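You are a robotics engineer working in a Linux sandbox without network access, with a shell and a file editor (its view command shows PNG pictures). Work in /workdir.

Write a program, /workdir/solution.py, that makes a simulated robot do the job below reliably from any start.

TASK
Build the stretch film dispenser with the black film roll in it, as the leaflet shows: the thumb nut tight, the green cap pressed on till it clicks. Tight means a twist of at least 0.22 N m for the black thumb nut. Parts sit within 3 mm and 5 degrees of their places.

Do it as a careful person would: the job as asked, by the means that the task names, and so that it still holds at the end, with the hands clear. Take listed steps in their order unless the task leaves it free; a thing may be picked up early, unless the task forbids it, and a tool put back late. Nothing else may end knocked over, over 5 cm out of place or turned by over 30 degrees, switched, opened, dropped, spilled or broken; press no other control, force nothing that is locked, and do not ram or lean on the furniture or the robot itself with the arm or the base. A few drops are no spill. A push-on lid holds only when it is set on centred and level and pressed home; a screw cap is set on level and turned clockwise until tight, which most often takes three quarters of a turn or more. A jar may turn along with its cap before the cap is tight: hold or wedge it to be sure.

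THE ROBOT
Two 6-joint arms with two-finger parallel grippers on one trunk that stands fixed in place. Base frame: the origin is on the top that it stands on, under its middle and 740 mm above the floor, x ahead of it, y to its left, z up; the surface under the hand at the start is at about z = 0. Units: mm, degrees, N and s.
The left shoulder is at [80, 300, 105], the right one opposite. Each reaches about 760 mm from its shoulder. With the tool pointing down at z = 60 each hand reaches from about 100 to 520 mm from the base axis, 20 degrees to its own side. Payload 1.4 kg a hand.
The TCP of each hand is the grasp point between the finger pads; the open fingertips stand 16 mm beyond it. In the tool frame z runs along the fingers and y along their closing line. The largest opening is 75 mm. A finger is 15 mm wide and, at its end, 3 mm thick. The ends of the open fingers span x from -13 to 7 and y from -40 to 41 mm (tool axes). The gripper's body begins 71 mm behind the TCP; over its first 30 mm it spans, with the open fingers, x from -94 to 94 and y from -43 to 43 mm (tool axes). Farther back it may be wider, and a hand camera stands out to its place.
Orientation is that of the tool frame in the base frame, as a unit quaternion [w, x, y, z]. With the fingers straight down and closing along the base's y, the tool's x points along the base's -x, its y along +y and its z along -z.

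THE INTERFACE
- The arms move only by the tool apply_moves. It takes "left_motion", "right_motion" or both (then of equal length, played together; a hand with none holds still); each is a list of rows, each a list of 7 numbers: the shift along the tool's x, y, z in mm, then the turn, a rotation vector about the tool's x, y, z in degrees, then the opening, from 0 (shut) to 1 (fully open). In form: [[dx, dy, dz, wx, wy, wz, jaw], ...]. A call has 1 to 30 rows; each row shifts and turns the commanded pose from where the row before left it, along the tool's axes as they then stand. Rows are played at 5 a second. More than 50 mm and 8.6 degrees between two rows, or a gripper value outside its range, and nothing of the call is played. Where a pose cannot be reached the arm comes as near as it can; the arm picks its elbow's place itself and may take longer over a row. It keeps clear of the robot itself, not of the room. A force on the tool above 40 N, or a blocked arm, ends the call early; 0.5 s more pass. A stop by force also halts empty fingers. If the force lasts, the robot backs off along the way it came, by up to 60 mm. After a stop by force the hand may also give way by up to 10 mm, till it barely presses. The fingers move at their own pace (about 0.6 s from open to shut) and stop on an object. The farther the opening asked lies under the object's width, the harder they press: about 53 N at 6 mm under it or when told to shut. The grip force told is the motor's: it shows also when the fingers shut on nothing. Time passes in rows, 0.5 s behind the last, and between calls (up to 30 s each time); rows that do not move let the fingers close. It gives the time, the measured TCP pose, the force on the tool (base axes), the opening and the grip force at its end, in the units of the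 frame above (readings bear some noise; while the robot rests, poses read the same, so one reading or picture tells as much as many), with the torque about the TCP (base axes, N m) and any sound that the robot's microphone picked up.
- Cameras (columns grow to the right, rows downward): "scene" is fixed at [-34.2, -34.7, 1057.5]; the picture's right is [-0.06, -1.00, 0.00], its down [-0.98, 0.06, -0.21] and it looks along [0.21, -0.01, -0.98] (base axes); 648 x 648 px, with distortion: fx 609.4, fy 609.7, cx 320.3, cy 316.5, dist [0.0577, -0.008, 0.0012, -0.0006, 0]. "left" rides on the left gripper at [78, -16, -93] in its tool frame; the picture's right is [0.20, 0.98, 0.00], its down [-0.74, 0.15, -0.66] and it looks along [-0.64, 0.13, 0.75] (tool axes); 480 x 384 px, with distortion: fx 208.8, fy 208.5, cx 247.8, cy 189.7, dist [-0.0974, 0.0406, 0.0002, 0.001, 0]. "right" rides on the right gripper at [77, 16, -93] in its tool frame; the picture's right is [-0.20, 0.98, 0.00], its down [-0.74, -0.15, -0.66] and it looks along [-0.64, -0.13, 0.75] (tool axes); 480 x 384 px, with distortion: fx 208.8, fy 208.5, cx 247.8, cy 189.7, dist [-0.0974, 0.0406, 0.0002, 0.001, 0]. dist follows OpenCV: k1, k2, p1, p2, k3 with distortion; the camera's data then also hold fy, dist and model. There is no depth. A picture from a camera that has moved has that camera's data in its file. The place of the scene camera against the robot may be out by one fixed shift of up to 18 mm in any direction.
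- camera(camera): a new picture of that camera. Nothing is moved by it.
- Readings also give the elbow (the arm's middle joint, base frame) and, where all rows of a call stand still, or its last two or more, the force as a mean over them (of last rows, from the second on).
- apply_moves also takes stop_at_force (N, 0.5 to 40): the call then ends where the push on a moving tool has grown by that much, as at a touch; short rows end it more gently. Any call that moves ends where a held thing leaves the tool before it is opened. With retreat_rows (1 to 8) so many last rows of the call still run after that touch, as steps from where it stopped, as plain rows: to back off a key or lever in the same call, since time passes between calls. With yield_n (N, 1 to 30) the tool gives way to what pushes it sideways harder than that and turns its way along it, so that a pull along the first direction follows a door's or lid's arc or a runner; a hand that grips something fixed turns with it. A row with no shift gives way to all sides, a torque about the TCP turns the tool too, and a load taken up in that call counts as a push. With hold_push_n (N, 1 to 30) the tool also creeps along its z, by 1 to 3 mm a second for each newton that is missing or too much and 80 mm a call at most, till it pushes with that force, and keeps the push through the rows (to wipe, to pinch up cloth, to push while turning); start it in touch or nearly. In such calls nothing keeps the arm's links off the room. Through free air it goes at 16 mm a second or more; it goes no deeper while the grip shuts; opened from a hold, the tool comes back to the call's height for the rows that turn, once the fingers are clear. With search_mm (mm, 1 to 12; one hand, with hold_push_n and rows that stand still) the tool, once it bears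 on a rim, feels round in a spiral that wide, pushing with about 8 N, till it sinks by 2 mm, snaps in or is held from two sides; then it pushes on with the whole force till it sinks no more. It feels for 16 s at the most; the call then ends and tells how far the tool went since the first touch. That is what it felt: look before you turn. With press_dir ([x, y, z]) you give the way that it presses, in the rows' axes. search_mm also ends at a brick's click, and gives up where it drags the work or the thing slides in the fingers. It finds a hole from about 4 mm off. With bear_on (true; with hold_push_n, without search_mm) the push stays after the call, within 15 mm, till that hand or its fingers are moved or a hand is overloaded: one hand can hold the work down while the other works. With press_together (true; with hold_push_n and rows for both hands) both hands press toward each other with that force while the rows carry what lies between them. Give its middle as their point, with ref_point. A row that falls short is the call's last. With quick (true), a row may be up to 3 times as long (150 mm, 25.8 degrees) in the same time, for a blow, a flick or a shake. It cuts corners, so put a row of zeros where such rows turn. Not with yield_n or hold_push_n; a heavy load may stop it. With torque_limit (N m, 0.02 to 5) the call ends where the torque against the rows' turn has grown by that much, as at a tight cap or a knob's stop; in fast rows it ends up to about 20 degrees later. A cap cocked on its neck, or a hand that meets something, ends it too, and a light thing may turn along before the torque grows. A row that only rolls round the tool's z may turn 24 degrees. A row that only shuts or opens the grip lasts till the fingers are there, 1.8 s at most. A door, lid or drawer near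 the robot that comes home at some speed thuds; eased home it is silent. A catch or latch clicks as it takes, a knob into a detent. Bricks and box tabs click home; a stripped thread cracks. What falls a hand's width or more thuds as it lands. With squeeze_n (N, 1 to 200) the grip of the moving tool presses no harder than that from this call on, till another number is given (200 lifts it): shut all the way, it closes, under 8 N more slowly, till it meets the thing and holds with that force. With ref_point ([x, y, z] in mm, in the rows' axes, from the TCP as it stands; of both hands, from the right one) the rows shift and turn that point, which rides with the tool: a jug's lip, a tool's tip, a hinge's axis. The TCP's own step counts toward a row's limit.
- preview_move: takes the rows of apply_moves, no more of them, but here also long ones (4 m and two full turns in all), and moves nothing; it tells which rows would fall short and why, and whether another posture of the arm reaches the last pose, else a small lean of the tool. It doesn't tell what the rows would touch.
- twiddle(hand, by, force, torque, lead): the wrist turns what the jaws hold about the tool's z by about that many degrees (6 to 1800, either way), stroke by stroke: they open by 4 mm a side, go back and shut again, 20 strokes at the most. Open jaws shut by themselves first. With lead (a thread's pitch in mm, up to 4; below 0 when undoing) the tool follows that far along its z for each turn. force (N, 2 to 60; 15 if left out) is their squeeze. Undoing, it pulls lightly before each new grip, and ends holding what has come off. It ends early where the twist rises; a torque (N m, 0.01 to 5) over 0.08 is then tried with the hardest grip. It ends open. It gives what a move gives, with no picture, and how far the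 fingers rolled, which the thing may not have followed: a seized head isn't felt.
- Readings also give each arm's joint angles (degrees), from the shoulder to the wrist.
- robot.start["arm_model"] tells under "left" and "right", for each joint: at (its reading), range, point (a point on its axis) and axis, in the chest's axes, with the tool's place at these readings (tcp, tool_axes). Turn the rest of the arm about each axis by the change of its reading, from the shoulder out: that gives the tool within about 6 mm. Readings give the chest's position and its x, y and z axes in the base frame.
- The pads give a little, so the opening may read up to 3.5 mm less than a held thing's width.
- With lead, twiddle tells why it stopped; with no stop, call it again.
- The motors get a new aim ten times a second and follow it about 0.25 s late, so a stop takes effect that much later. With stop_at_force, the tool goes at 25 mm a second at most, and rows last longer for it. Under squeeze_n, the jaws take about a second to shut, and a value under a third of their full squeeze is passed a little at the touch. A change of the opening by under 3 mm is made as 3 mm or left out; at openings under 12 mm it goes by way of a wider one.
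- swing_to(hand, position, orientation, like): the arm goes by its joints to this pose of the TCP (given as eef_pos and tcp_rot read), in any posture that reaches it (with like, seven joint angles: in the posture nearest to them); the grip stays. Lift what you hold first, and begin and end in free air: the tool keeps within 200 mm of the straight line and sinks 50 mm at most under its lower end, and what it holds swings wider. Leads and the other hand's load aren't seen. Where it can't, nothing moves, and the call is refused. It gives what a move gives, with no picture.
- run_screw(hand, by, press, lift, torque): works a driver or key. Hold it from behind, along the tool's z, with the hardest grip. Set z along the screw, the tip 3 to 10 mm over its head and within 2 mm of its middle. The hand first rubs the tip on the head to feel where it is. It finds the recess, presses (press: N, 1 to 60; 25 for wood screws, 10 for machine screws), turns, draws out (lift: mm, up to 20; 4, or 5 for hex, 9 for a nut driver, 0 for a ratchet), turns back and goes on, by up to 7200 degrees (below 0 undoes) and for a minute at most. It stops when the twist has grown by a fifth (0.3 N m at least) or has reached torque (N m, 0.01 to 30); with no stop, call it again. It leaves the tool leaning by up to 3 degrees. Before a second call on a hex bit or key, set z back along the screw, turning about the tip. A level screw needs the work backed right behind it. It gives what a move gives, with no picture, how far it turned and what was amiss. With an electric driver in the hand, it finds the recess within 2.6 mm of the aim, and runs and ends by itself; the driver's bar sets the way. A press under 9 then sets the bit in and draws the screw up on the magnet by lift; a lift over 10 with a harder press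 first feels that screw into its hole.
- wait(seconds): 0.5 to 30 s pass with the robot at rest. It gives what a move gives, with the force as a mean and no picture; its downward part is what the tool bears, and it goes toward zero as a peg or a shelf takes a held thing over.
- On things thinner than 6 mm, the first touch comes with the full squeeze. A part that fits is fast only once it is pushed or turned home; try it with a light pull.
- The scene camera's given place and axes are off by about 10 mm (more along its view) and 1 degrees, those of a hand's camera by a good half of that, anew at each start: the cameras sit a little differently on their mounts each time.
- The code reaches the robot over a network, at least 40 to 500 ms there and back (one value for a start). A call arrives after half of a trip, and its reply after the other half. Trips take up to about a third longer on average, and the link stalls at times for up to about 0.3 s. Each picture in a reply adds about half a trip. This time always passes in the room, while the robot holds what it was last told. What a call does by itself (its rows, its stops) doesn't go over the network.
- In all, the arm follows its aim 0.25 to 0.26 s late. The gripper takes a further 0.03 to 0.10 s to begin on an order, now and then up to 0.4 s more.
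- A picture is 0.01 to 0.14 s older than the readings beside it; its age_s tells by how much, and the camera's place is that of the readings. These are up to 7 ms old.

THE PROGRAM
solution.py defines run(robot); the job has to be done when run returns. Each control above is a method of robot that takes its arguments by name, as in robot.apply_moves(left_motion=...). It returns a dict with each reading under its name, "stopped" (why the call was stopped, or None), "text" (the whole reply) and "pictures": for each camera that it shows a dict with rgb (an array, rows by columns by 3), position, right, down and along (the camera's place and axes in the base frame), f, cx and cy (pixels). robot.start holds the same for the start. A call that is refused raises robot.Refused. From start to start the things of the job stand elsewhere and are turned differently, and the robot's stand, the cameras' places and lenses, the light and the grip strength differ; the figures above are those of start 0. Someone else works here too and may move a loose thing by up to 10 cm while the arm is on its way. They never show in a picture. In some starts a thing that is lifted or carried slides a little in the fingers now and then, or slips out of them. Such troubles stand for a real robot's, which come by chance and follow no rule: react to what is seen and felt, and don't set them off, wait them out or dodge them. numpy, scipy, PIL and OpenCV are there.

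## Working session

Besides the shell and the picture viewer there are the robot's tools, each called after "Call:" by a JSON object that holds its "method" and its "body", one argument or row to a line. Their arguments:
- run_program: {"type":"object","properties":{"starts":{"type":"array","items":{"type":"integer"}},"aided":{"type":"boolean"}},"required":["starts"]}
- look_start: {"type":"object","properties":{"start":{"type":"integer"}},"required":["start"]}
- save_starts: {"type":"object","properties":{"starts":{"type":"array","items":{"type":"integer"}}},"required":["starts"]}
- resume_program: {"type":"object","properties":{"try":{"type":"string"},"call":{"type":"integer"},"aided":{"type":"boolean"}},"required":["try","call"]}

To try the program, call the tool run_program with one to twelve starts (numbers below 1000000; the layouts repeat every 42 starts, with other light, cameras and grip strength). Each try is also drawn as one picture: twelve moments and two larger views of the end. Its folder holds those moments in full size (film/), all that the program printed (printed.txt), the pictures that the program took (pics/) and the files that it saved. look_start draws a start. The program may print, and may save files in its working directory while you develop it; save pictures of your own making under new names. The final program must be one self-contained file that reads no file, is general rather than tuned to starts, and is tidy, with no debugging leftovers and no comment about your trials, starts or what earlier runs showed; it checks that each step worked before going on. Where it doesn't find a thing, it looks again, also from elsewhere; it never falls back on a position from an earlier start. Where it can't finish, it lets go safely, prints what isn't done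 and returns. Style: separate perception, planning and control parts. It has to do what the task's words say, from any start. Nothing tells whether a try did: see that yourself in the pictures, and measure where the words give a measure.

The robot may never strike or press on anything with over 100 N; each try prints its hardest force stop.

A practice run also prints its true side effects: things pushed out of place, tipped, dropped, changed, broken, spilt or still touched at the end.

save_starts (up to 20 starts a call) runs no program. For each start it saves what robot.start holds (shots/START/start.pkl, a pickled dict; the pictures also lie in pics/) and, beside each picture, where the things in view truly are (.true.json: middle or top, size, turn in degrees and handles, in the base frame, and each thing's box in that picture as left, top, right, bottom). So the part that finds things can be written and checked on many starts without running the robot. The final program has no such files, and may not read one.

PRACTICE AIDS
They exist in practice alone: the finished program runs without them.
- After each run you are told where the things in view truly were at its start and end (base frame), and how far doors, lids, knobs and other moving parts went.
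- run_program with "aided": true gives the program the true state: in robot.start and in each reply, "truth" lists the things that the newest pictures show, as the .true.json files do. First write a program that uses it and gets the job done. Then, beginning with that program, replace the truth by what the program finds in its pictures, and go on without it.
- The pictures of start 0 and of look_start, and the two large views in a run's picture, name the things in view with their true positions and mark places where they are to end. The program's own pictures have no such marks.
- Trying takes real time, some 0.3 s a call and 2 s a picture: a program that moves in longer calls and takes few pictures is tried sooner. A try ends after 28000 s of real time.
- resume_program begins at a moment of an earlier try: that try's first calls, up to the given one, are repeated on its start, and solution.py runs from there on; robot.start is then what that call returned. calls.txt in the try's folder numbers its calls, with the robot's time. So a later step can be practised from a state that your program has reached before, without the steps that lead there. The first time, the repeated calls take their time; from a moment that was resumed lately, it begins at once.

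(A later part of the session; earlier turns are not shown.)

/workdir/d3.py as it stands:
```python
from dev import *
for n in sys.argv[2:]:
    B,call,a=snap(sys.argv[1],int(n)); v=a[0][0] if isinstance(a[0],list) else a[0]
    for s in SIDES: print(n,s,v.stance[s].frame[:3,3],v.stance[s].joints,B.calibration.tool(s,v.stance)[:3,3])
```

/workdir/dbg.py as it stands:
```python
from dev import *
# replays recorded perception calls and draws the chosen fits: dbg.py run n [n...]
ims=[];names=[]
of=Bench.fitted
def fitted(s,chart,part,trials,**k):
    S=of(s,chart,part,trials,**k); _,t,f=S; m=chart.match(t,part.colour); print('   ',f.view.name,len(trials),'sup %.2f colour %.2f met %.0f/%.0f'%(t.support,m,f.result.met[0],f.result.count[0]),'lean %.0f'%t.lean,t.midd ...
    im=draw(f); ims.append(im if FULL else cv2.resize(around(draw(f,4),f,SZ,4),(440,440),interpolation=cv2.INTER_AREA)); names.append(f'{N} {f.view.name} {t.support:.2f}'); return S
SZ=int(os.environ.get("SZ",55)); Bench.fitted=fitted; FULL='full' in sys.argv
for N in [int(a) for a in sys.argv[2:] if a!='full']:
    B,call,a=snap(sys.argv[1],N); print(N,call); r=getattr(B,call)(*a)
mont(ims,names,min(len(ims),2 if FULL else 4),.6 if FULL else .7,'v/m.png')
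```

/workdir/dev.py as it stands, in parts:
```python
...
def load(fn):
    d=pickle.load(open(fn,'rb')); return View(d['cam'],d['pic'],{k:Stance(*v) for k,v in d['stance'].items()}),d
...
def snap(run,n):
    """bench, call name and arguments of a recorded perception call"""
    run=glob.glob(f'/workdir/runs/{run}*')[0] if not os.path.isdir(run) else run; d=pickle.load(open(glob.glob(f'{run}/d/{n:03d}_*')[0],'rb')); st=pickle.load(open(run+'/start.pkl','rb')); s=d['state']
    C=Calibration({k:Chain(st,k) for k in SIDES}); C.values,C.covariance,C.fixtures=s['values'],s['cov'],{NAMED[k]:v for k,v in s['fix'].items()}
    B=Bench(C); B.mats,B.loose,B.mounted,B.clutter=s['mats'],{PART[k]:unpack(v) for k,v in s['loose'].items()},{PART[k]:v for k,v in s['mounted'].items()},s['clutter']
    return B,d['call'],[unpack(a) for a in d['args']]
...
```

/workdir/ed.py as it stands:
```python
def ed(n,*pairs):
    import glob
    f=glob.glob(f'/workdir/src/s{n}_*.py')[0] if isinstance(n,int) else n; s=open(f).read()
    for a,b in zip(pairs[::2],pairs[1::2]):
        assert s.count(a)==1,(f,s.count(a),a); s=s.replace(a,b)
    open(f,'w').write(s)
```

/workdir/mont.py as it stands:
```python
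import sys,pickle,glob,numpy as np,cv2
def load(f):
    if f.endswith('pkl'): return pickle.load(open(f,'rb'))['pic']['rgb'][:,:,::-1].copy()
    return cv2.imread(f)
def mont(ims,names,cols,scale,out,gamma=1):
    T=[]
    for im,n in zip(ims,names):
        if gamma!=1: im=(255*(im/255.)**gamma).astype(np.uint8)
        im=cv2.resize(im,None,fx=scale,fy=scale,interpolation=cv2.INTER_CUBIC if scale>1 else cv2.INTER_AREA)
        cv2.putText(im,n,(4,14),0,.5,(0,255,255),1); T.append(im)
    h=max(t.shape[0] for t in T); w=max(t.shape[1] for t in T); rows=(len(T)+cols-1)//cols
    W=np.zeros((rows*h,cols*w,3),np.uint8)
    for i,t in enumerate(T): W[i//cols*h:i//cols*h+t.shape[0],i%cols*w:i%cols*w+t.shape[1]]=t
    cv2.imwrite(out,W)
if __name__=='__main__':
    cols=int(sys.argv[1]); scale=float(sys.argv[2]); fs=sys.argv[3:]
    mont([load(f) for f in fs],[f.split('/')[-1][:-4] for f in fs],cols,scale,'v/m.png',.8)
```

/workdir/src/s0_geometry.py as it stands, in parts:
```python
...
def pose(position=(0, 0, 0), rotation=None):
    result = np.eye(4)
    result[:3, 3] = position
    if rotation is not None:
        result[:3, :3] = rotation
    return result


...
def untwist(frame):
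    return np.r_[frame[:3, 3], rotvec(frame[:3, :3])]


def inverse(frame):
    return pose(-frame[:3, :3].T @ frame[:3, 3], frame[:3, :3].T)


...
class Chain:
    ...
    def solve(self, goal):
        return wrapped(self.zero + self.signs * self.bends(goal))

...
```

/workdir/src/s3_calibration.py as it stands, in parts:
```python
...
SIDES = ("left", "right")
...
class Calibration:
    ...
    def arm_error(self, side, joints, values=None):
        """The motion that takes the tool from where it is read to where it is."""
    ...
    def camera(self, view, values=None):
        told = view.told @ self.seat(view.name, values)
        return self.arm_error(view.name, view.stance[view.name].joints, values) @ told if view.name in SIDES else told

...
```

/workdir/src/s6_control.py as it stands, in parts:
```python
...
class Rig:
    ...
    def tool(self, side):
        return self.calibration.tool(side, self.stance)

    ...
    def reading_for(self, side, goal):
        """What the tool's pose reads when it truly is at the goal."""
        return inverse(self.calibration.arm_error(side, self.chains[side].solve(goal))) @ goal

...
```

View /workdir/v/m.png

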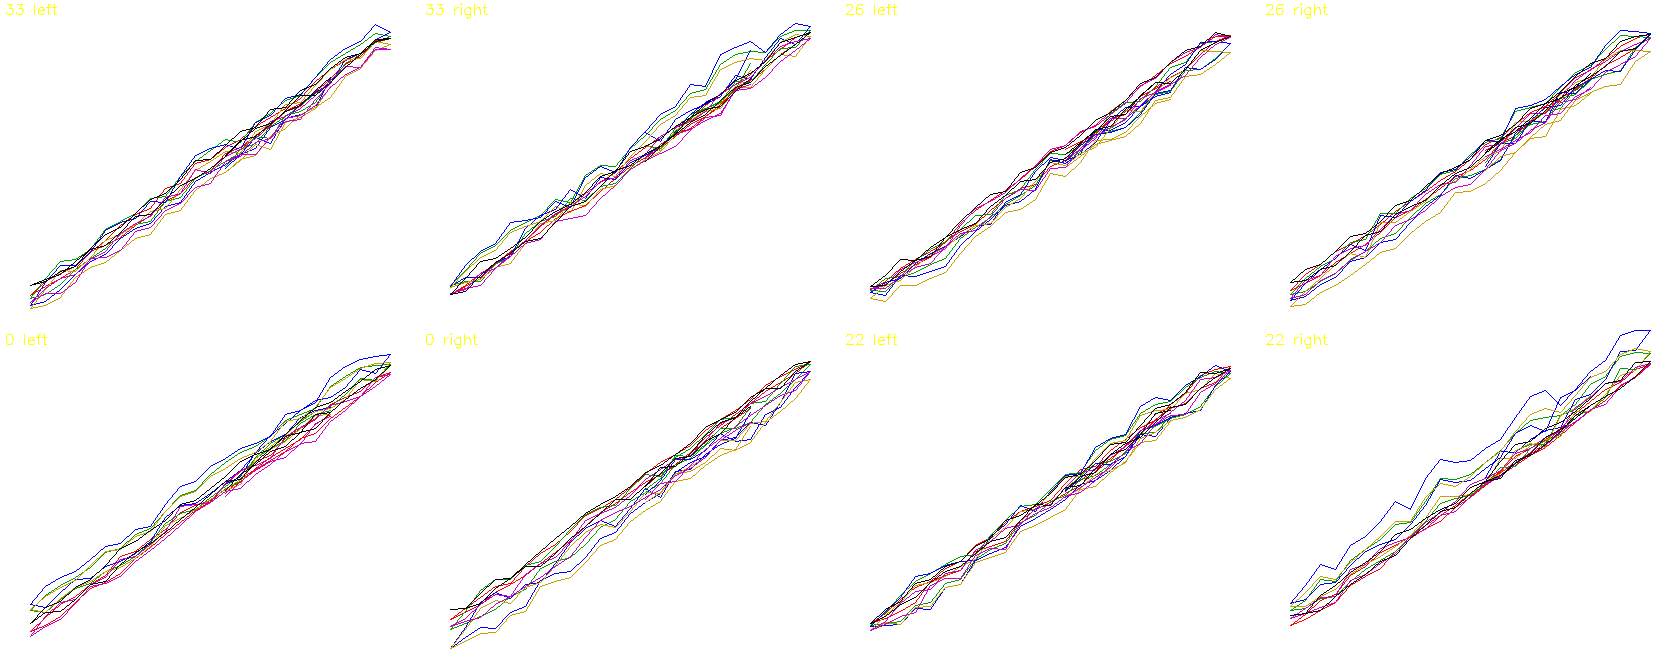

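```bash
cd /workdir && export OMP_NUM_THREADS=1 OPENBLAS_NUM_THREADS=1; python3 d3.py 041_start33 14 15 16; python3 - <<'E'
from dev import *
B,call,a=snap('041_start33',16)
for s in SIDES: print(B.calibration.chains[s].limits.T, B.calibration.chains[s].foot)
print(B.calibration.values[:24].reshape(2,12))
E
python3 dbg.py 041_start33 15 16 full
```

```text
14 left [301.8  -6.4 242.1] [52.   9.6 70.4 66.7 89.5 -4.4] [296.55  10.99 235.91]
14 right [ 206.  -114.   237.7] [ 51.4 -31.2 108.   61.1  90.4   4.2] [ 201.31 -116.42  239.6 ]
15 left [300.2  -3.5 231.1] [51.2  8.7 73.8 65.  87.7 -5.4] [294.44  13.31 224.13]
15 right [ 206.  -114.1  237.5] [ 51.4 -31.2 108.   61.1  90.4   4.2] [ 201.53 -116.59  239.13]
16 left [301.4  -3.5 225.5] [51.7  7.7 76.6 62.6 89.1 -5. ] [295.86  13.48 218.05]
16 right [ 206.3 -113.9  237.5] [ 51.3 -31.2 108.   61.   90.4   4.2] [ 201.92 -116.34  238.99]
[[-148.  -88.    2.  -88.    2. -118.]
 [ 173.  118.  175.   88.  178.  118.]] [ 60. 300.   0.]
[[-148.  -88.    2.  -88.    2. -118.]
 [ 173.  118.  175.   88.  178.  118.]] [  60. -300.    0.]
[[-0.71 -0.5  -0.19  3.2   1.35  6.48  0.46  1.1   0.25  1.28  2.53  3.02]
 [ 0.91 -0.62 -1.05 -0.12 -0.85 -4.57  0.54  1.49  0.53 -1.15 -2.69  3.59]]
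15 measure
    left 1 sup 0.81 colour 0.67 met 79/92 lean 2 [298.4    9.57 218.65] [139.5] [147.]
    right 1 sup 0.73 colour 0.57 met 24/31 lean 2 [298.31   9.48 218.93] [115.] [142.]
16 measure
    left 1 sup 0.79 colour 0.68 met 76/90 lean 1 [298.99   8.76 212.92] [140.] [150.]
    right 1 sup 0.61 colour 0.62 met 20/30 lean 2 [298.63   9.04 213.31] [111.] [134.]
```

View /workdir/v/m.png

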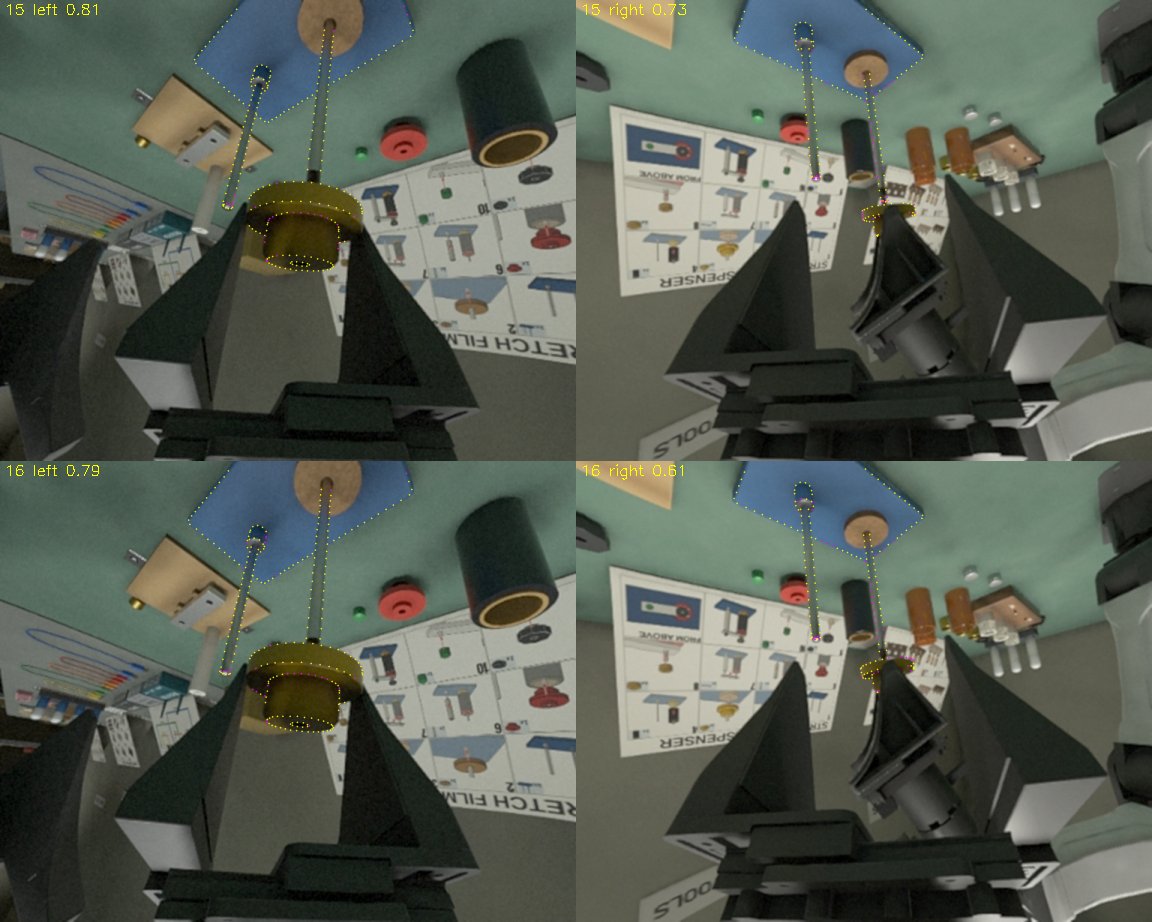

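```bash
cd /workdir && export OMP_NUM_THREADS=1 OPENBLAS_NUM_THREADS=1; python3 - <<'E'
from dev import *
for run,n in (('041_start33',16),('041_start26',16),('041_start7',16),('041_start22',16)):
    B,call,a=snap(run,n); C=B.calibration; v=a[0][0] if isinstance(a[0],list) else a[0]
    for s in SIDES:
        goal=C.tool(s,v.stance); r=goal; o=[]
        for i in range(4):
            r=inverse(C.arm_error(s,C.chains[s].solve(r)))@goal; o.append(untwist(inverse(r)@v.stance[s].frame)[:3])
        print(run,s,*o,C.chains[s].solve(v.stance[s].frame)-v.stance[s].joints)
E
```

```text
041_start33 left [-1.42  1.79  0.12] [ 0.17  0.18 -0.03] [ 0.01 -0.04 -0.02] [-0.02 -0.02 -0.01] [-0.04  0.05 -0.1   0.08 -0.07 -0.03]
041_start33 right [-0.52  0.26  0.05] [ 0.    0.06 -0.01] [-0.    0.01 -0.01] [-0.01  0.01 -0.  ] [ 0.14 -0.01 -0.03  0.08  0.19  0.15]
041_start26 left [-0.14  0.1  -0.04] [-0.    0.02  0.01] [-0.    0.03  0.03] [-0.    0.03  0.03] [-0.08  0.05 -0.14  0.04 -0.07 -0.13]
041_start26 right [-0.43 -0.95 -0.05] [-0.03  0.01 -0.02] [ 0.07 -0.03  0.02] [ 0.07 -0.04  0.02] [-0.14  0.06 -0.06 -0.01 -0.06 -0.11]
041_start7 left [-0.69 -0.02 -0.64] [0.01 0.05 0.04] [ 0.02 -0.    0.02] [ 0.02 -0.    0.01] [ 0.08 -0.01 -0.04 -0.    0.1   0.08]
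041_start7 right [-0.07 -0.19 -0.1 ] [ 0.01 -0.02 -0.01] [ 0.01 -0.02 -0.  ] [ 0.01 -0.02 -0.  ] [-0.   -0.13  0.15 -0.05 -0.04  0.01]
041_start22 left [-0.03  0.05 -0.  ] [0. 0. 0.] [0. 0. 0.] [0. 0. 0.] [-0.04 -0.01  0.12 -0.15 -0.12  0.01]
041_start22 right [-0.41 -0.13 -0.14] [ 0.01  0.03 -0.01] [0.02 0.01 0.01] [0.02 0.01 0.01] [-0.03  0.02  0.03  0.    0.02 -0.01]
```

```bash
cd /workdir && python3 - <<'E'
from ed import ed
ed(6,'''    def reading_for(self, side, goal):
        """What the tool's pose reads when it truly is at the goal."""
        return inverse(self.calibration.arm_error(side, self.chains[side].solve(goal))) @ goal

''','',
'''if start is None else self.reading_for(side, start)
        for goal in (self.reading_for(side, goal) for goal in goals):''','''if start is None else self.calibration.reading(side, start)
        for goal in (self.calibration.reading(side, goal) for goal in goals):''',
'[self.reading_for(side, goal) for goal in goals]','[self.calibration.reading(side, goal) for goal in goals]')
ed(3,'''    def seat(self, name, values=None):''','''    def reading(self, side, frame):
        """What the tool's pose reads when it truly is at a pose."""
        read = frame
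        for _ in range(3):
            read = inverse(self.arm_error(side, self.chains[side].solve(read))) @ frame
        return read

    def seat(self, name, values=None):''')
E
grep -n reading_for src/*.py hooks.py; for s in 22 7 10 17 21 26; do echo == $s; ./lg 041_start$s | awk '/=== nut/{f=1} f' | grep -vE "examine|plan_fetch|follow_base|reach_for|take gap" | cut -c1-190; done
```

```text
== 22
 698 1087 attempt =========== nut True 36s
 732 1145 bring_over Mounting(cost=0.0, yaw=140, release=172) ['right', 'left'] 0s
 734 1145 #100 measure cap moved [1. -0.9 1.4] in base [2. -41.8 216.3] axis [-0.7 -0.6] sup 0.86 truth [2. -41.] z215.0 tilt1 0.7s
 735 1148 lower to 194.0 in base [-0.2 -42.6 191.9] axis [-0.3 -0.3] 0s
 737 1148 #101 measure cap moved [-0.1 -0.6 0.5] in base [-0.2 -43.5 192.4] axis [-0.9 -0.7] sup 0.90 truth [0. -42.] z191.0 tilt2 0.5s
 746 1156 #102 measure cap moved [-0.1 -0.1 0.6] in base [-0.6 -43.6 186.9] axis [-0.1 0.1] sup 0.81 truth [0. -42.] z185.0 tilt3 0.5s
 753 1164 align (0, 0) off [-0.1 -0.6 -2.6] 1s
 756 1168 thread foot 174.7 1s
 758 1170 lower to 172 in base [0.5 -44.5 174.5] axis [-0.8 -0.4] 0s
 762 1173 #103 measure cap moved [0.6 0.2 0.9] in base [0.3 -42.8 172.9] axis [0.1 -0.2] sup 0.85 truth [0. -42.] z173.0 tilt0 0.4s
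 767 1181 #104 measure cap moved [0.6 0.2 0.6] in base [0.1 -43.1 173.5] axis [-0.1 -0.2] sup 0.81 truth [0. -42.] z173.0 tilt0 0.2s
 773 1188 >> ['right_motion'] ['heard: snap']
 775 1190 press 0s
 775 1190 attempt =========== cap True 10s
== 7
 695 996 attempt =========== nut True 35s
 720 1033 bring_over Mounting(cost=0.0, yaw=140, release=172) ['right', 'left'] 0s
 722 1033 #106 measure cap moved [-1.9 -1. 1.8] in base [-1.8 -41.6 217.7] axis [-1.8 -1.] sup 0.85 truth [-1. -40.] z216.0 tilt1 0.5s
 725 1037 lower to 194.0 in base [-0.2 -43.9 188.3] axis [0.4 0.1] 0s
 727 1037 #107 measure cap moved [0.2 -0.6 0.4] in base [-0.1 -44.5 188.7] axis [0.3 -0.1] sup 0.82 truth [1. -42.] z186.0 tilt3 0.4s
 730 1039 #108 measure cap moved [0.8 -0.5 0.2] in base [0.6 -43.3 186.5] axis [-0.1 -0.] sup 0.81 truth [2. -41.] z184.0 tilt3 0.4s
 733 1042 align (0, 0) off [0.2 0.2 -0.7] 1s
 735 1044 >> ['right_motion'] ['heard: snap']
 736 1045 thread foot 173.5 1s
 738 1047 lower to 172 in base [-0.8 -44.4 173.5] axis [-0.3 -0.] 0s
 742 1050 #109 measure cap moved [-0. 0.2 0.2] in base [-0. -43.2 172.2] axis [-0.1 -0.2] sup 0.92 truth [0. -42.] z172.0 tilt0 0.8s
 742 1050 press 0s
 742 1050 attempt =========== cap True 5s
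== 10
 676 1061 attempt =========== nut True 43s
 683 1076 veto left hand would fall short: row 9 (row 9: the arm would meet the robot's body; short by 4.0 mm and 0.0 degrees; no clear posture reaches the last pose
 704 1106 bring_over Mounting(cost=0.0, yaw=50, release=172) ['left', 'right'] 0s
 706 1106 #97 measure cap moved [-4.9 2.3 0.5] in base [-2.8 -37.9 219.] axis [-1.2 1.3] sup 0.86 truth [-3. -38.] z217.0 tilt0 0.7s
 709 1111 lower to 194.0 in base [2.2 -43.5 189.1] axis [-0. -0.6] 0s
 711 1111 #98 measure cap moved [0.4 0.9 -0.1] in base [2.6 -42.6 189.] axis [-0.2 -0.6] sup 0.87 truth [3. -43.] z187.0 tilt2 0.5s
 717 1115 #99 measure cap moved [0.4 0.8 -0.1] in base [0.5 -42.7 186.9] axis [-0.5 0.1] sup 0.80 truth [1. -43.] z185.0 tilt1 0.4s
 719 1118 align (0, 0) off [0.2 0.4 0.8] 1s
 721 1121 >> ['left_motion'] ['heard: snap']
 722 1122 thread foot 173.5 1s
 724 1124 lower to 172 in base [0.3 -41.4 173.6] axis [-1.1 0.3] 0s
 728 1127 #100 measure cap moved [0.4 1.8 0.6] in base [0.1 -42.4 172.6] axis [-0.1 -0.] sup 0.92 truth [0. -42.] z172.0 tilt0 0.5s
 728 1127 press 0s
 728 1127 attempt =========== cap True 5s
== 17
 668 991 attempt =========== nut True 37s
 710 1050 bring_over Mounting(cost=0.1, yaw=140, release=172) ['right', 'left'] 0s
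 712 1050 #98 measure cap moved [-0.3 -3.6 -1.] in base [1.5 -43.7 217.2] axis [-1.5 0.3] sup 0.82 truth [-2. -46.] z218.0 tilt1 0.9s
 713 1053 lower to 194.0 in base [-0.4 -42.9 191.9] axis [0.2 0.7] 0s
 715 1053 #99 measure cap moved [-1.1 0.3 -0.3] in base [-1.6 -42.5 191.6] axis [0. 0.8] sup 0.82 truth [-4. -44.] z191.0 tilt2 0.5s
 720 1056 #100 measure cap moved [0.2 0. 0.3] in base [0.1 -42.9 185.8] axis [0.3 0.3] sup 0.74 truth [-3. -45.] z187.0 tilt1 0.7s
 720 1056 align (0, 0) off [0.1 0.1 -0.2] 1s
 725 1062 #101 measure cap moved [0.3 -0.7 -0.1] in base [0.6 -43. 189.1] axis [0.2 -0.2] sup 0.80 truth [-2. -45.] z190.0 tilt1 0.7s
 728 1064 #102 measure cap moved [0.4 -0.4 0.] in base [0.6 -42.9 186.2] axis [0.3 0.] sup 0.79 truth [-2. -45.] z187.0 tilt1 0.6s
 735 1071 align (0, 0) off [0.3 -0.5 -0.1] 1s
 740 1075 #103 measure cap moved [-0.7 1. 0.5] in base [-0.9 -43.9 187.8] axis [-0.1 -0.5] sup 0.76 truth [-4. -46.] z188.0 tilt0 0.4s
 743 1077 #104 measure cap moved [-0. 0.1 -0.2] in base [1.4 -41.6 185.8] axis [0.4 0.2] sup 0.78 truth [-2. -44.] z187.0 tilt1 0.6s
 743 1077 align (2, 0) off [0.1 -0.1 -0.2] 1s
 745 1080 thread foot 172.3 4s
 745 1080 lower to 172 in base [2.9 -40.4 172.3] axis [0.5 0.5] 0s
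 750 1084 #105 measure cap moved [-0.1 -0.6 1.6] in base [-0.4 -43.6 173.6] axis [1.3 1.3] sup 0.81 truth [0. -42.] z173.0 tilt0 0.5s
 755 1093 #106 measure cap moved [0.4 0.7 0.2] in base [0.4 -43. 173.9] axis [-0.1 0.2] sup 0.80 truth [0. -42.] z173.0 tilt0 0.4s
 760 1099 >> ['left_motion'] ['heard: snap']
 762 1102 press 1s
 762 1102 attempt =========== cap True 14s
== 21
 699 1059 attempt =========== nut True 33s
 726 1097 bring_over Mounting(cost=0.0, yaw=140, release=172) ['right', 'left'] 0s
 728 1097 #104 measure cap moved [-0.9 -1.7 1.5] in base [2.5 -39.6 220.] axis [-2.7 -1.9] sup 0.91 truth [3. -39.] z219.0 tilt0 0.5s
 729 1100 lower to 194.0 in base [-1.1 -43. 191.9] axis [-0.1 0.4] 0s
 731 1100 #105 measure cap moved [-0.6 0.3 0.6] in base [-1.8 -42.4 192.5] axis [-0.1 0.1] sup 0.92 truth [-1. -41.] z191.0 tilt3 0.7s
 735 1102 #106 measure cap moved [-0.4 0.3 0.2] in base [-0.5 -42.5 185.9] axis [-0.1 -0.1] sup 0.82 truth [0. -41.] z184.0 tilt3 0.7s
 742 1108 align (0, 0) off [0.5 -0.1 1.4] 1s
 745 1112 thread foot 174.6 1s
 747 1114 lower to 172 in base [-0. -43.3 174.3] axis [-0.3 -0.6] 0s
 752 1118 #107 measure cap moved [0.5 -0.2 1.1] in base [0.2 -43. 173.1] axis [-0.2 -0.3] sup 0.85 truth [0. -42.] z173.0 tilt0 0.4s
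 757 1127 #108 measure cap moved [0.7 0.7 0.5] in base [0.4 -43.2 173.6] axis [-0.2 0.1] sup 0.89 truth [0. -42.] z173.0 tilt0 0.4s
 764 1134 >> ['left_motion'] ['heard: snap']
 766 1137 press 1s
 766 1137 attempt =========== cap True 5s
== 26
 774 1276 attempt =========== nut True 33s
 802 1320 bring_over Mounting(cost=0.0, yaw=140, release=172) ['right', 'left'] 0s
 804 1320 #108 measure cap moved [-0.3 -1.1 0.2] in base [2.7 -39.7 216.8] axis [-1.8 0.1] sup 0.84 truth [1. -40.] z216.0 tilt0 0.6s
 805 1323 lower to 194.0 in base [-0.4 -42. 193.] axis [-0.2 -0.1] 0s
 807 1323 #109 measure cap moved [-0.3 -0.2 0.1] in base [-0.7 -42.1 193.2] axis [-0.3 -0.6] sup 0.85 truth [-1. -42.] z192.0 tilt2 0.6s
 813 1329 #110 measure cap moved [0.6 -0.6 0.4] in base [0.4 -43.3 186.9] axis [0.2 0.1] sup 0.84 truth [-1. -43.] z186.0 tilt2 0.8s
 813 1329 align (0, 0) off [0.4 -0.3 0.9] 1s
 815 1333 thread foot 173.6 1s
 817 1335 lower to 172 in base [0.6 -41.8 173.6] axis [-0. -0.5] 0s
 821 1338 #111 measure cap moved [0.9 1.5 0.5] in base [1. -42.4 172.5] axis [-0.1 -0.1] sup 0.86 truth [0. -42.] z173.0 tilt0 0.7s
 826 1347 #112 measure cap moved [0.7 -0.1 1.] in base [0.3 -42.8 173.4] axis [-0. -0.2] sup 0.87 truth [0. -42.] z173.0 tilt0 0.4s
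 834 1357 >> ['right_motion'] ['heard: snap']
 836 1359 press 1s
 836 1359 attempt =========== cap True 6s
```

```bash
cd /workdir && ls runs/041_start22/film; sed -n '765,790p' runs/041_start22/calls.txt; ./lg 041_start22 760; python3 -c "
import cv2; a=cv2.imread('runs/041_start22/film.png'); print(a.shape)"
```

```text
00_0s.png
01_34s.png
02_87s.png
03_141s.png
04_199s.png
05_282s.png
06_393s.png
07_542s.png
08_705s.png
09_875s.png
10_1028s.png
11_1196s.png
765 1179.9 s apply_moves
766 1180.9 s apply_moves
767 1181.2 s camera
768 1182.7 s apply_moves
769 1183.6 s apply_moves
770 1184.5 s apply_moves
771 1185.5 s apply_moves
772 1186.5 s apply_moves
773 1188.0 s apply_moves
774 1189.5 s apply_moves
775 1190.5 s apply_moves
776 1192.0 s apply_moves
777 1195.8 s apply_moves
 762 1173 #103 measure cap moved [0.6 0.2 0.9] in base [0.3 -42.8 172.9] axis [0.1 -0.2] sup 0.85 truth [0. -42.] z173.0 tilt0 0.4s
 767 1181 #104 measure cap moved [0.6 0.2 0.6] in base [0.1 -43.1 173.5] axis [-0.1 -0.2] sup 0.81 truth [0. -42.] z173.0 tilt0 0.2s
 773 1188 >> ['right_motion'] ['heard: snap']
 775 1190 press 0s
 775 1190 attempt =========== cap True 10s
(1000, 1280, 3)
```

View /workdir/runs/041_start22/film.png

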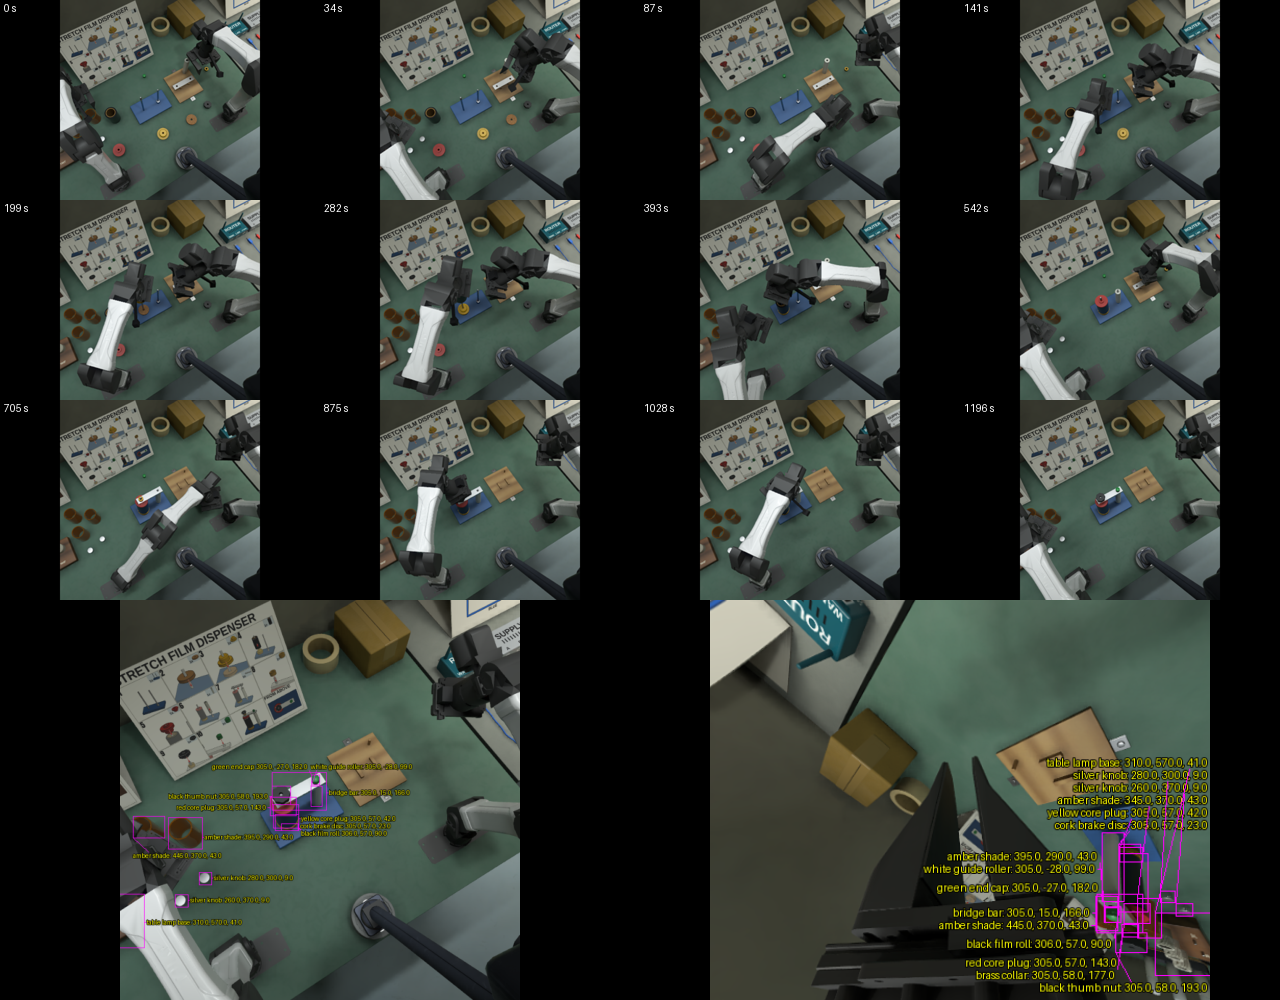

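```bash
cd /workdir && cat > solution.py <<'E'
import numpy as np
from scipy.spatial.transform import Rotation
def run(robot):
    last = robot.start
    def show(tag, r):
        c = robot.camera(camera="right")
        tr = c.get("truth") or []
        tr = tr.get("things", []) if isinstance(tr, dict) else tr
        extra=[l for l in r['text'].split('\n') if l.startswith('heard') or 'stop' in l]
        print(tag, r["right_eef_pos"], r["right_force"], extra, [{k: t[k] for k in t if k not in ('box','name','size')} for t in tr if "cap" in t["name"]])
    show("start", last)
    def go(dz):
        nonlocal last
        R = Rotation.from_quat(np.roll(last["right_tcp_rot"], -1)).as_matrix()
        n = int(np.ceil(abs(dz) / 3))
        last = robot.apply_moves(right_motion=[[*map(float, R.T @ (0, 0, dz / n)), 0, 0, 0, 0]] * n)
        show(dz, last)
    for dz in (-6, -6, -6, -6, -6, -6, 60, 20):
        go(dz)
E
```

```text
(no output)
```

Call:
{"method": "resume_program", "body": {
  "try": "041_start22",
  "call": 770,
  "aided": true
}}

```text
start 22: the program ran to its end; ended at 1201 s after 17 calls; force stops 0; side effects: none; picture: runs/043_start22/film.png
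truly, at the start (base frame, mm): cork brake disc middle [142.0, -128.0, 5.0], turned 151.0 degrees; yellow core plug middle [153.0, 33.0, 14.0], turned -21.0 degrees; black film roll middle [345.0, 203.0, 53.0], turned 92.0 degrees; red core plug middle [190.0, 252.0, 18.0], turned 103.0 degrees; white guide roller middle [388.0, -245.0, 69.0], turned -90.0 degrees; bridge bar middle [330.0, -200.0, 23.0], turned -90.0 degrees; brass collar middle [341.0, -360.0, 6.0], turned 78.0 degrees; black thumb nut middle [165.0, -242.0, 10.0], turned -172.0 degrees; green end cap middle [480.0, -41.0, 9.0], turned 40.0 degrees; amber shade middle [395.0, 290.0, 43.0], turned 90.0 degrees; amber shade middle [445.0, 370.0, 43.0], turned 90.0 degrees; amber shade middle [345.0, 370.0, 43.0], turned 90.0 degrees; silver knob middle [280.0, 300.0, 9.0], turned 90.0 degrees; brass sleeve middle [435.0, 485.0, 15.0], turned 90.0 degrees; brass sleeve middle [435.0, 570.0, 15.0], turned 90.0 degrees; table lamp base middle [310.0, 570.0, 41.0], turned -90.0 degrees
truly, at the end (base frame, mm): cork brake disc middle [305.0, 57.0, 23.0], turned -174.0 degrees; yellow core plug middle [305.0, 57.0, 42.0], turned 14.0 degrees; black film roll middle [306.0, 57.0, 90.0], turned 67.0 degrees; red core plug middle [305.0, 57.0, 143.0], turned 79.0 degrees; white guide roller middle [305.0, -28.0, 99.0], turned -54.0 degrees; bridge bar middle [305.0, 15.0, 166.0], turned -90.0 degrees; brass collar middle [305.0, 58.0, 177.0], turned 143.0 degrees; black thumb nut middle [305.0, 58.0, 193.0], turned -129.0 degrees; green end cap middle [305.0, -27.0, 182.0], turned 17.0 degrees; amber shade middle [345.0, 370.0, 43.0], turned 90.0 degrees; dispenser base middle [305.0, 15.0, 98.0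], turned -90.0 degrees; silver knob middle [260.0, 370.0, 9.0], turned 90.0 degrees; silver knob middle [280.0, 300.0, 9.0], turned 90.0 degrees; amber shade middle [395.0, 290.0, 43.0], turned 90.0 degrees; amber shade middle [445.0, 370.0, 43.0], turned 90.0 degrees; table lamp base middle [310.0, 570.0, 41.0], turned -90.0 degrees
start [306.8, -41.3, 207.4] [-0.7, 0.7, 0.1] [] [{'centre': [305.0, -27.0, 182.0], 'yaw': 17.0, 'tilt': 0, 'foot_top_z': [173.0, 190.0]}]
-6 [307.3, -39.8, 205.0] [5.6, 4.0, 5.5] ['heard: snap'] [{'centre': [305.0, -27.0, 182.0], 'yaw': 17.0, 'tilt': 0, 'foot_top_z': [173.0, 190.0]}]
-6 [307.3, -40.0, 204.3] [1.6, 1.2, 4.4] [] [{'centre': [305.0, -27.0, 182.0], 'yaw': 17.0, 'tilt': 0, 'foot_top_z': [173.0, 190.0]}]
-6 [307.2, -40.0, 203.9] [-0.3, 0.8, 7.5] [] [{'centre': [305.0, -27.0, 182.0], 'yaw': 17.0, 'tilt': 0, 'foot_top_z': [173.0, 190.0]}]
-6 [306.9, -39.5, 203.4] [0.2, -1.3, 10.8] [] [{'centre': [305.0, -27.0, 182.0], 'yaw': 17.0, 'tilt': 0, 'foot_top_z': [173.0, 190.0]}]
-6 [307.2, -40.1, 203.0] [0.3, -1.6, 11.1] [] [{'centre': [305.0, -27.0, 182.0], 'yaw': 17.0, 'tilt': 0, 'foot_top_z': [173.0, 190.0]}]
-6 [307.0, -40.1, 202.5] [-0.7, -1.0, 14.3] [] [{'centre': [305.0, -27.0, 182.0], 'yaw': 17.0, 'tilt': 0, 'foot_top_z': [173.0, 190.0]}]
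60 [309.9, -37.2, 232.3] [-2.4, -2.5, -3.3] [] [{'centre': [305.0, -27.0, 182.0], 'yaw': 17.0, 'tilt': 0, 'foot_top_z': [173.0, 190.0]}]
20 [309.9, -37.3, 232.8] [-1.2, -1.5, -1.2] [] [{'centre': [305.0, -27.0, 182.0], 'yaw': 17.0, 'tilt': 0, 'foot_top_z': [173.0, 190.0]}]
```

```bash
cd /workdir && ls start0 start0/pics shots/0 shots/0/* | head -40; python3 - <<'E'
import json,glob
f=glob.glob('shots/0/**/*scene*.true.json',recursive=True)[0]; d=json.load(open(f)); print(type(d), d.keys() if isinstance(d,dict) else '')
for t in (d['things'] if isinstance(d,dict) else d):
    if 'cap' in t['name'] or 'base' in t['name'] or 'nut' in t['name']: print(t)
E
```

```text
shots/0/start.pkl

shots/0:
pics
start.pkl

shots/0/pics:
000_left.json
000_left.png
000_left.true.json
000_right.json
000_right.png
000_right.true.json
000_scene.json
000_scene.png
000_scene.true.json

start0:
pics

start0/pics:
000_left.json
000_left.png
000_right.json
000_right.png
000_scene.json
000_scene.png
<class 'dict'> dict_keys(['time_s', 'things'])
{'name': 'black thumb nut', 'centre': [195.0, 4.0, 11.0], 'size': [40.0, 40.0, 20.0], 'yaw': -48.0, 'tilt': 8, 'foot_top_z': [-2.0, 24.0], 'box': [287, 316, 309, 338]}
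{'name': 'green end cap', 'centre': [389.0, 57.0, 9.0], 'size': [18.0, 18.0, 17.0], 'yaw': 179.0, 'tilt': 0, 'foot_top_z': [0.0, 17.0], 'box': [259, 219, 270, 231]}
```

View /workdir/start0/pics/000_scene.png

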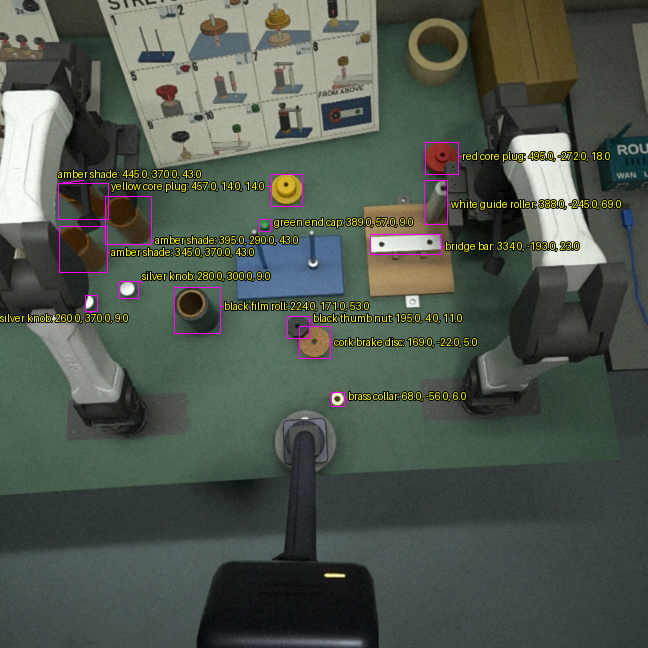

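```bash
cd /workdir && cat > solution.py <<'E'
import numpy as np
from scipy.spatial.transform import Rotation
def run(robot):
    last = robot.start
    def show(tag, r):
        c = robot.camera(camera="right")
        tr = c.get("truth") or []
        tr = tr.get("things", []) if isinstance(tr, dict) else tr
        extra=[l for l in r['text'].split('\n') if not l.startswith(('left','right','chest','t:'))]
        print(tag, r["right_eef_pos"], r["right_force"], r['right_finger_gap'], extra, [(t['centre'],t['foot_top_z'],t['yaw']) for t in tr if "cap" in t["name"] or "base" in t["name"] and "disp" in t["name"]])
    show("start", last)
    def go(dz, gap=0, step=3, **k):
        nonlocal last
        R = Rotation.from_quat(np.roll(last["right_tcp_rot"], -1)).as_matrix()
        n = max(1,int(np.ceil(abs(dz) / step)))
        last = robot.apply_moves(right_motion=[[*map(float, R.T @ (0, 0, dz / n)), 0, 0, 0, gap/75]] * n+[[0]*6+[gap/75]]*2, **k)
        show(dz, last)
    for dz in (-1,)*8: go(dz)
    for dz in (-15,)*5: go(dz)
    go(83+8); go(0,36); go(-16,36); go(-3,36); go(0,0); go(0,0)
    for dz in (6,)*6: go(dz)
    go(-36); go(0,36); go(60,36)
E
```

```text
(no output)
```

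Call:
{"method": "resume_program", "body": {
  "try": "041_start22",
  "call": 770,
  "aided": true
}}

```text
start 22: the program crashed; ended at 1211 s after 28 calls; force stops 0; side effects: film cap is still touched; picture: runs/044_start22/film.png
truly, at the start (base frame, mm): cork brake disc middle [142.0, -128.0, 5.0], turned 151.0 degrees; yellow core plug middle [153.0, 33.0, 14.0], turned -21.0 degrees; black film roll middle [345.0, 203.0, 53.0], turned 92.0 degrees; red core plug middle [190.0, 252.0, 18.0], turned 103.0 degrees; white guide roller middle [388.0, -245.0, 69.0], turned -90.0 degrees; bridge bar middle [330.0, -200.0, 23.0], turned -90.0 degrees; brass collar middle [341.0, -360.0, 6.0], turned 78.0 degrees; black thumb nut middle [165.0, -242.0, 10.0], turned -172.0 degrees; green end cap middle [480.0, -41.0, 9.0], turned 40.0 degrees; amber shade middle [395.0, 290.0, 43.0], turned 90.0 degrees; amber shade middle [445.0, 370.0, 43.0], turned 90.0 degrees; amber shade middle [345.0, 370.0, 43.0], turned 90.0 degrees; silver knob middle [280.0, 300.0, 9.0], turned 90.0 degrees; brass sleeve middle [435.0, 485.0, 15.0], turned 90.0 degrees; brass sleeve middle [435.0, 570.0, 15.0], turned 90.0 degrees; table lamp base middle [310.0, 570.0, 41.0], turned -90.0 degrees
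truly, at the end (base frame, mm): cork brake disc middle [305.0, 57.0, 23.0], turned -174.0 degrees; yellow core plug middle [305.0, 57.0, 42.0], turned 14.0 degrees; black film roll middle [306.0, 57.0, 90.0], turned 67.0 degrees; red core plug middle [305.0, 57.0, 143.0], turned 79.0 degrees; white guide roller middle [305.0, -28.0, 99.0], turned -54.0 degrees; bridge bar middle [306.0, 15.0, 166.0], turned -90.0 degrees; brass collar middle [305.0, 58.0, 177.0], turned 143.0 degrees; black thumb nut middle [305.0, 58.0, 193.0], turned -129.0 degrees; green end cap middle [305.0, -27.0, 180.0], turned 17.0 degrees; dispenser base middle [305.0, 15.0, 98.0], turned -90.0 degrees; amber shade middle [345.0, 370.0, 43.0], turned 90.0 degrees; silver knob middle [260.0, 370.0, 9.0], turned 90.0 degrees; silver knob middle [280.0, 300.0, 9.0], turned 90.0 degrees; amber shade middle [395.0, 290.0, 43.0], turned 90.0 degrees; amber shade middle [445.0, 370.0, 43.0], turned 90.0 degrees; table lamp base middle [310.0, 570.0, 41.0], turned -90.0 degrees
.0], -90.0)]
-1 [307.2, -40.2, 205.9] [1.8, -0.2, 1.0] 0.0 [] [([305.0, -27.0, 182.0], [173.0, 190.0], 17.0), ([305.0, 15.0, 98.0], [0.0, 196.0], -90.0)]
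-1 [307.1, -40.0, 205.3] [0.2, 1.5, 1.9] 0.0 [] [([305.0, -27.0, 182.0], [173.0, 190.0], 17.0), ([305.0, 15.0, 98.0], [0.0, 196.0], -90.0)]
-1 [307.4, -39.5, 205.0] [0.8, 0.0, 2.9] 0.0 [] [([305.0, -27.0, 182.0], [173.0, 190.0], 17.0), ([305.0, 15.0, 98.0], [0.0, 196.0], -90.0)]
-1 [307.9, -39.6, 204.9] [1.6, 1.2, 1.9] 0.0 [] [([305.0, -27.0, 181.0], [173.0, 190.0], 17.0), ([305.0, 15.0, 98.0], [0.0, 196.0], -90.0)]
-1 [307.8, -39.4, 204.8] [0.3, 1.8, 2.4] 0.0 [] [([305.0, -27.0, 181.0], [173.0, 190.0], 17.0), ([305.0, 15.0, 98.0], [0.0, 196.0], -90.0)]
-1 [307.8, -39.4, 204.6] [1.9, 0.6, 3.9] 0.0 [] [([305.0, -27.0, 181.0], [173.0, 190.0], 17.0), ([305.0, 15.0, 98.0], [0.0, 196.0], -90.0)]
-1 [307.6, -39.1, 204.6] [0.7, 0.0, 2.9] 0.0 [] [([305.0, -27.0, 181.0], [173.0, 190.0], 17.0), ([305.0, 15.0, 98.0], [0.0, 196.0], -90.0)]
-15 [307.3, -39.2, 203.3] [0.1, -1.0, 9.5] 0.0 [] [([305.0, -27.0, 181.0], [173.0, 190.0], 17.0), ([305.0, 15.0, 98.0], [0.0, 196.0], -90.0)]
-15 [306.8, -39.8, 201.2] [-1.7, -2.9, 13.4] 0.0 ['heard: snap'] [([305.0, -27.0, 180.0], [172.0, 189.0], 17.0), ([305.0, 15.0, 98.0], [0.0, 196.0], -90.0)]
-15 [306.4, -39.9, 200.3] [-3.3, -3.8, 18.5] 0.0 [] [([305.0, -27.0, 180.0], [172.0, 189.0], 17.0), ([305.0, 15.0, 98.0], [0.0, 196.0], -90.0)]
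-15 [307.0, -39.7, 195.9] [-5.2, -5.3, 21.9] 0.0 [] [([305.0, -27.0, 180.0], [172.0, 189.0], 17.0), ([305.0, 15.0, 98.0], [0.0, 196.0], -90.0)]
-15 [305.7, -40.3, 193.0] [-6.3, -5.6, 29.0] 0.0 [] [([305.0, -27.0, 180.0], [172.0, 189.0], 17.0), ([305.0, 15.0, 98.0], [0.0, 196.0], -90.0)]
Traceback (most recent call last):
  File "solution.py", line 20, in run
    go(83+8); go(0,36); go(-16,36); go(-3,36); go(0,0); go(0,0)
    ~~^^^^^^
  File "solution.py", line 16, in go
    last = robot.apply_moves(right_motion=[[*map(float, R.T @ (0, 0, dz / n)), 0, 0, 0, gap/75]] * n+[[0]*6+[gap/75]]*2, **k)
Refused: the rows must be a list of 1 to 30 entries
```

```bash
cd /workdir && python3 - <<'E'
s=open('solution.py').read()
s=s[:s.index('    for dz in (-1,)*8')]+'''    go(-6)
    for dz in (-12,)*5: go(dz)
    go(66+6,step=6); go(0,36); go(-16,36); go(-3,36); go(0,0); go(0,0)
    for dz in (8,)*4: go(dz)
    go(-32); go(0,36); go(60,36)
'''
s=s.replace(' or "base" in t["name"] and "disp" in t["name"]','')
open('solution.py','w').write(s)
E
```

```text
(no output)
```

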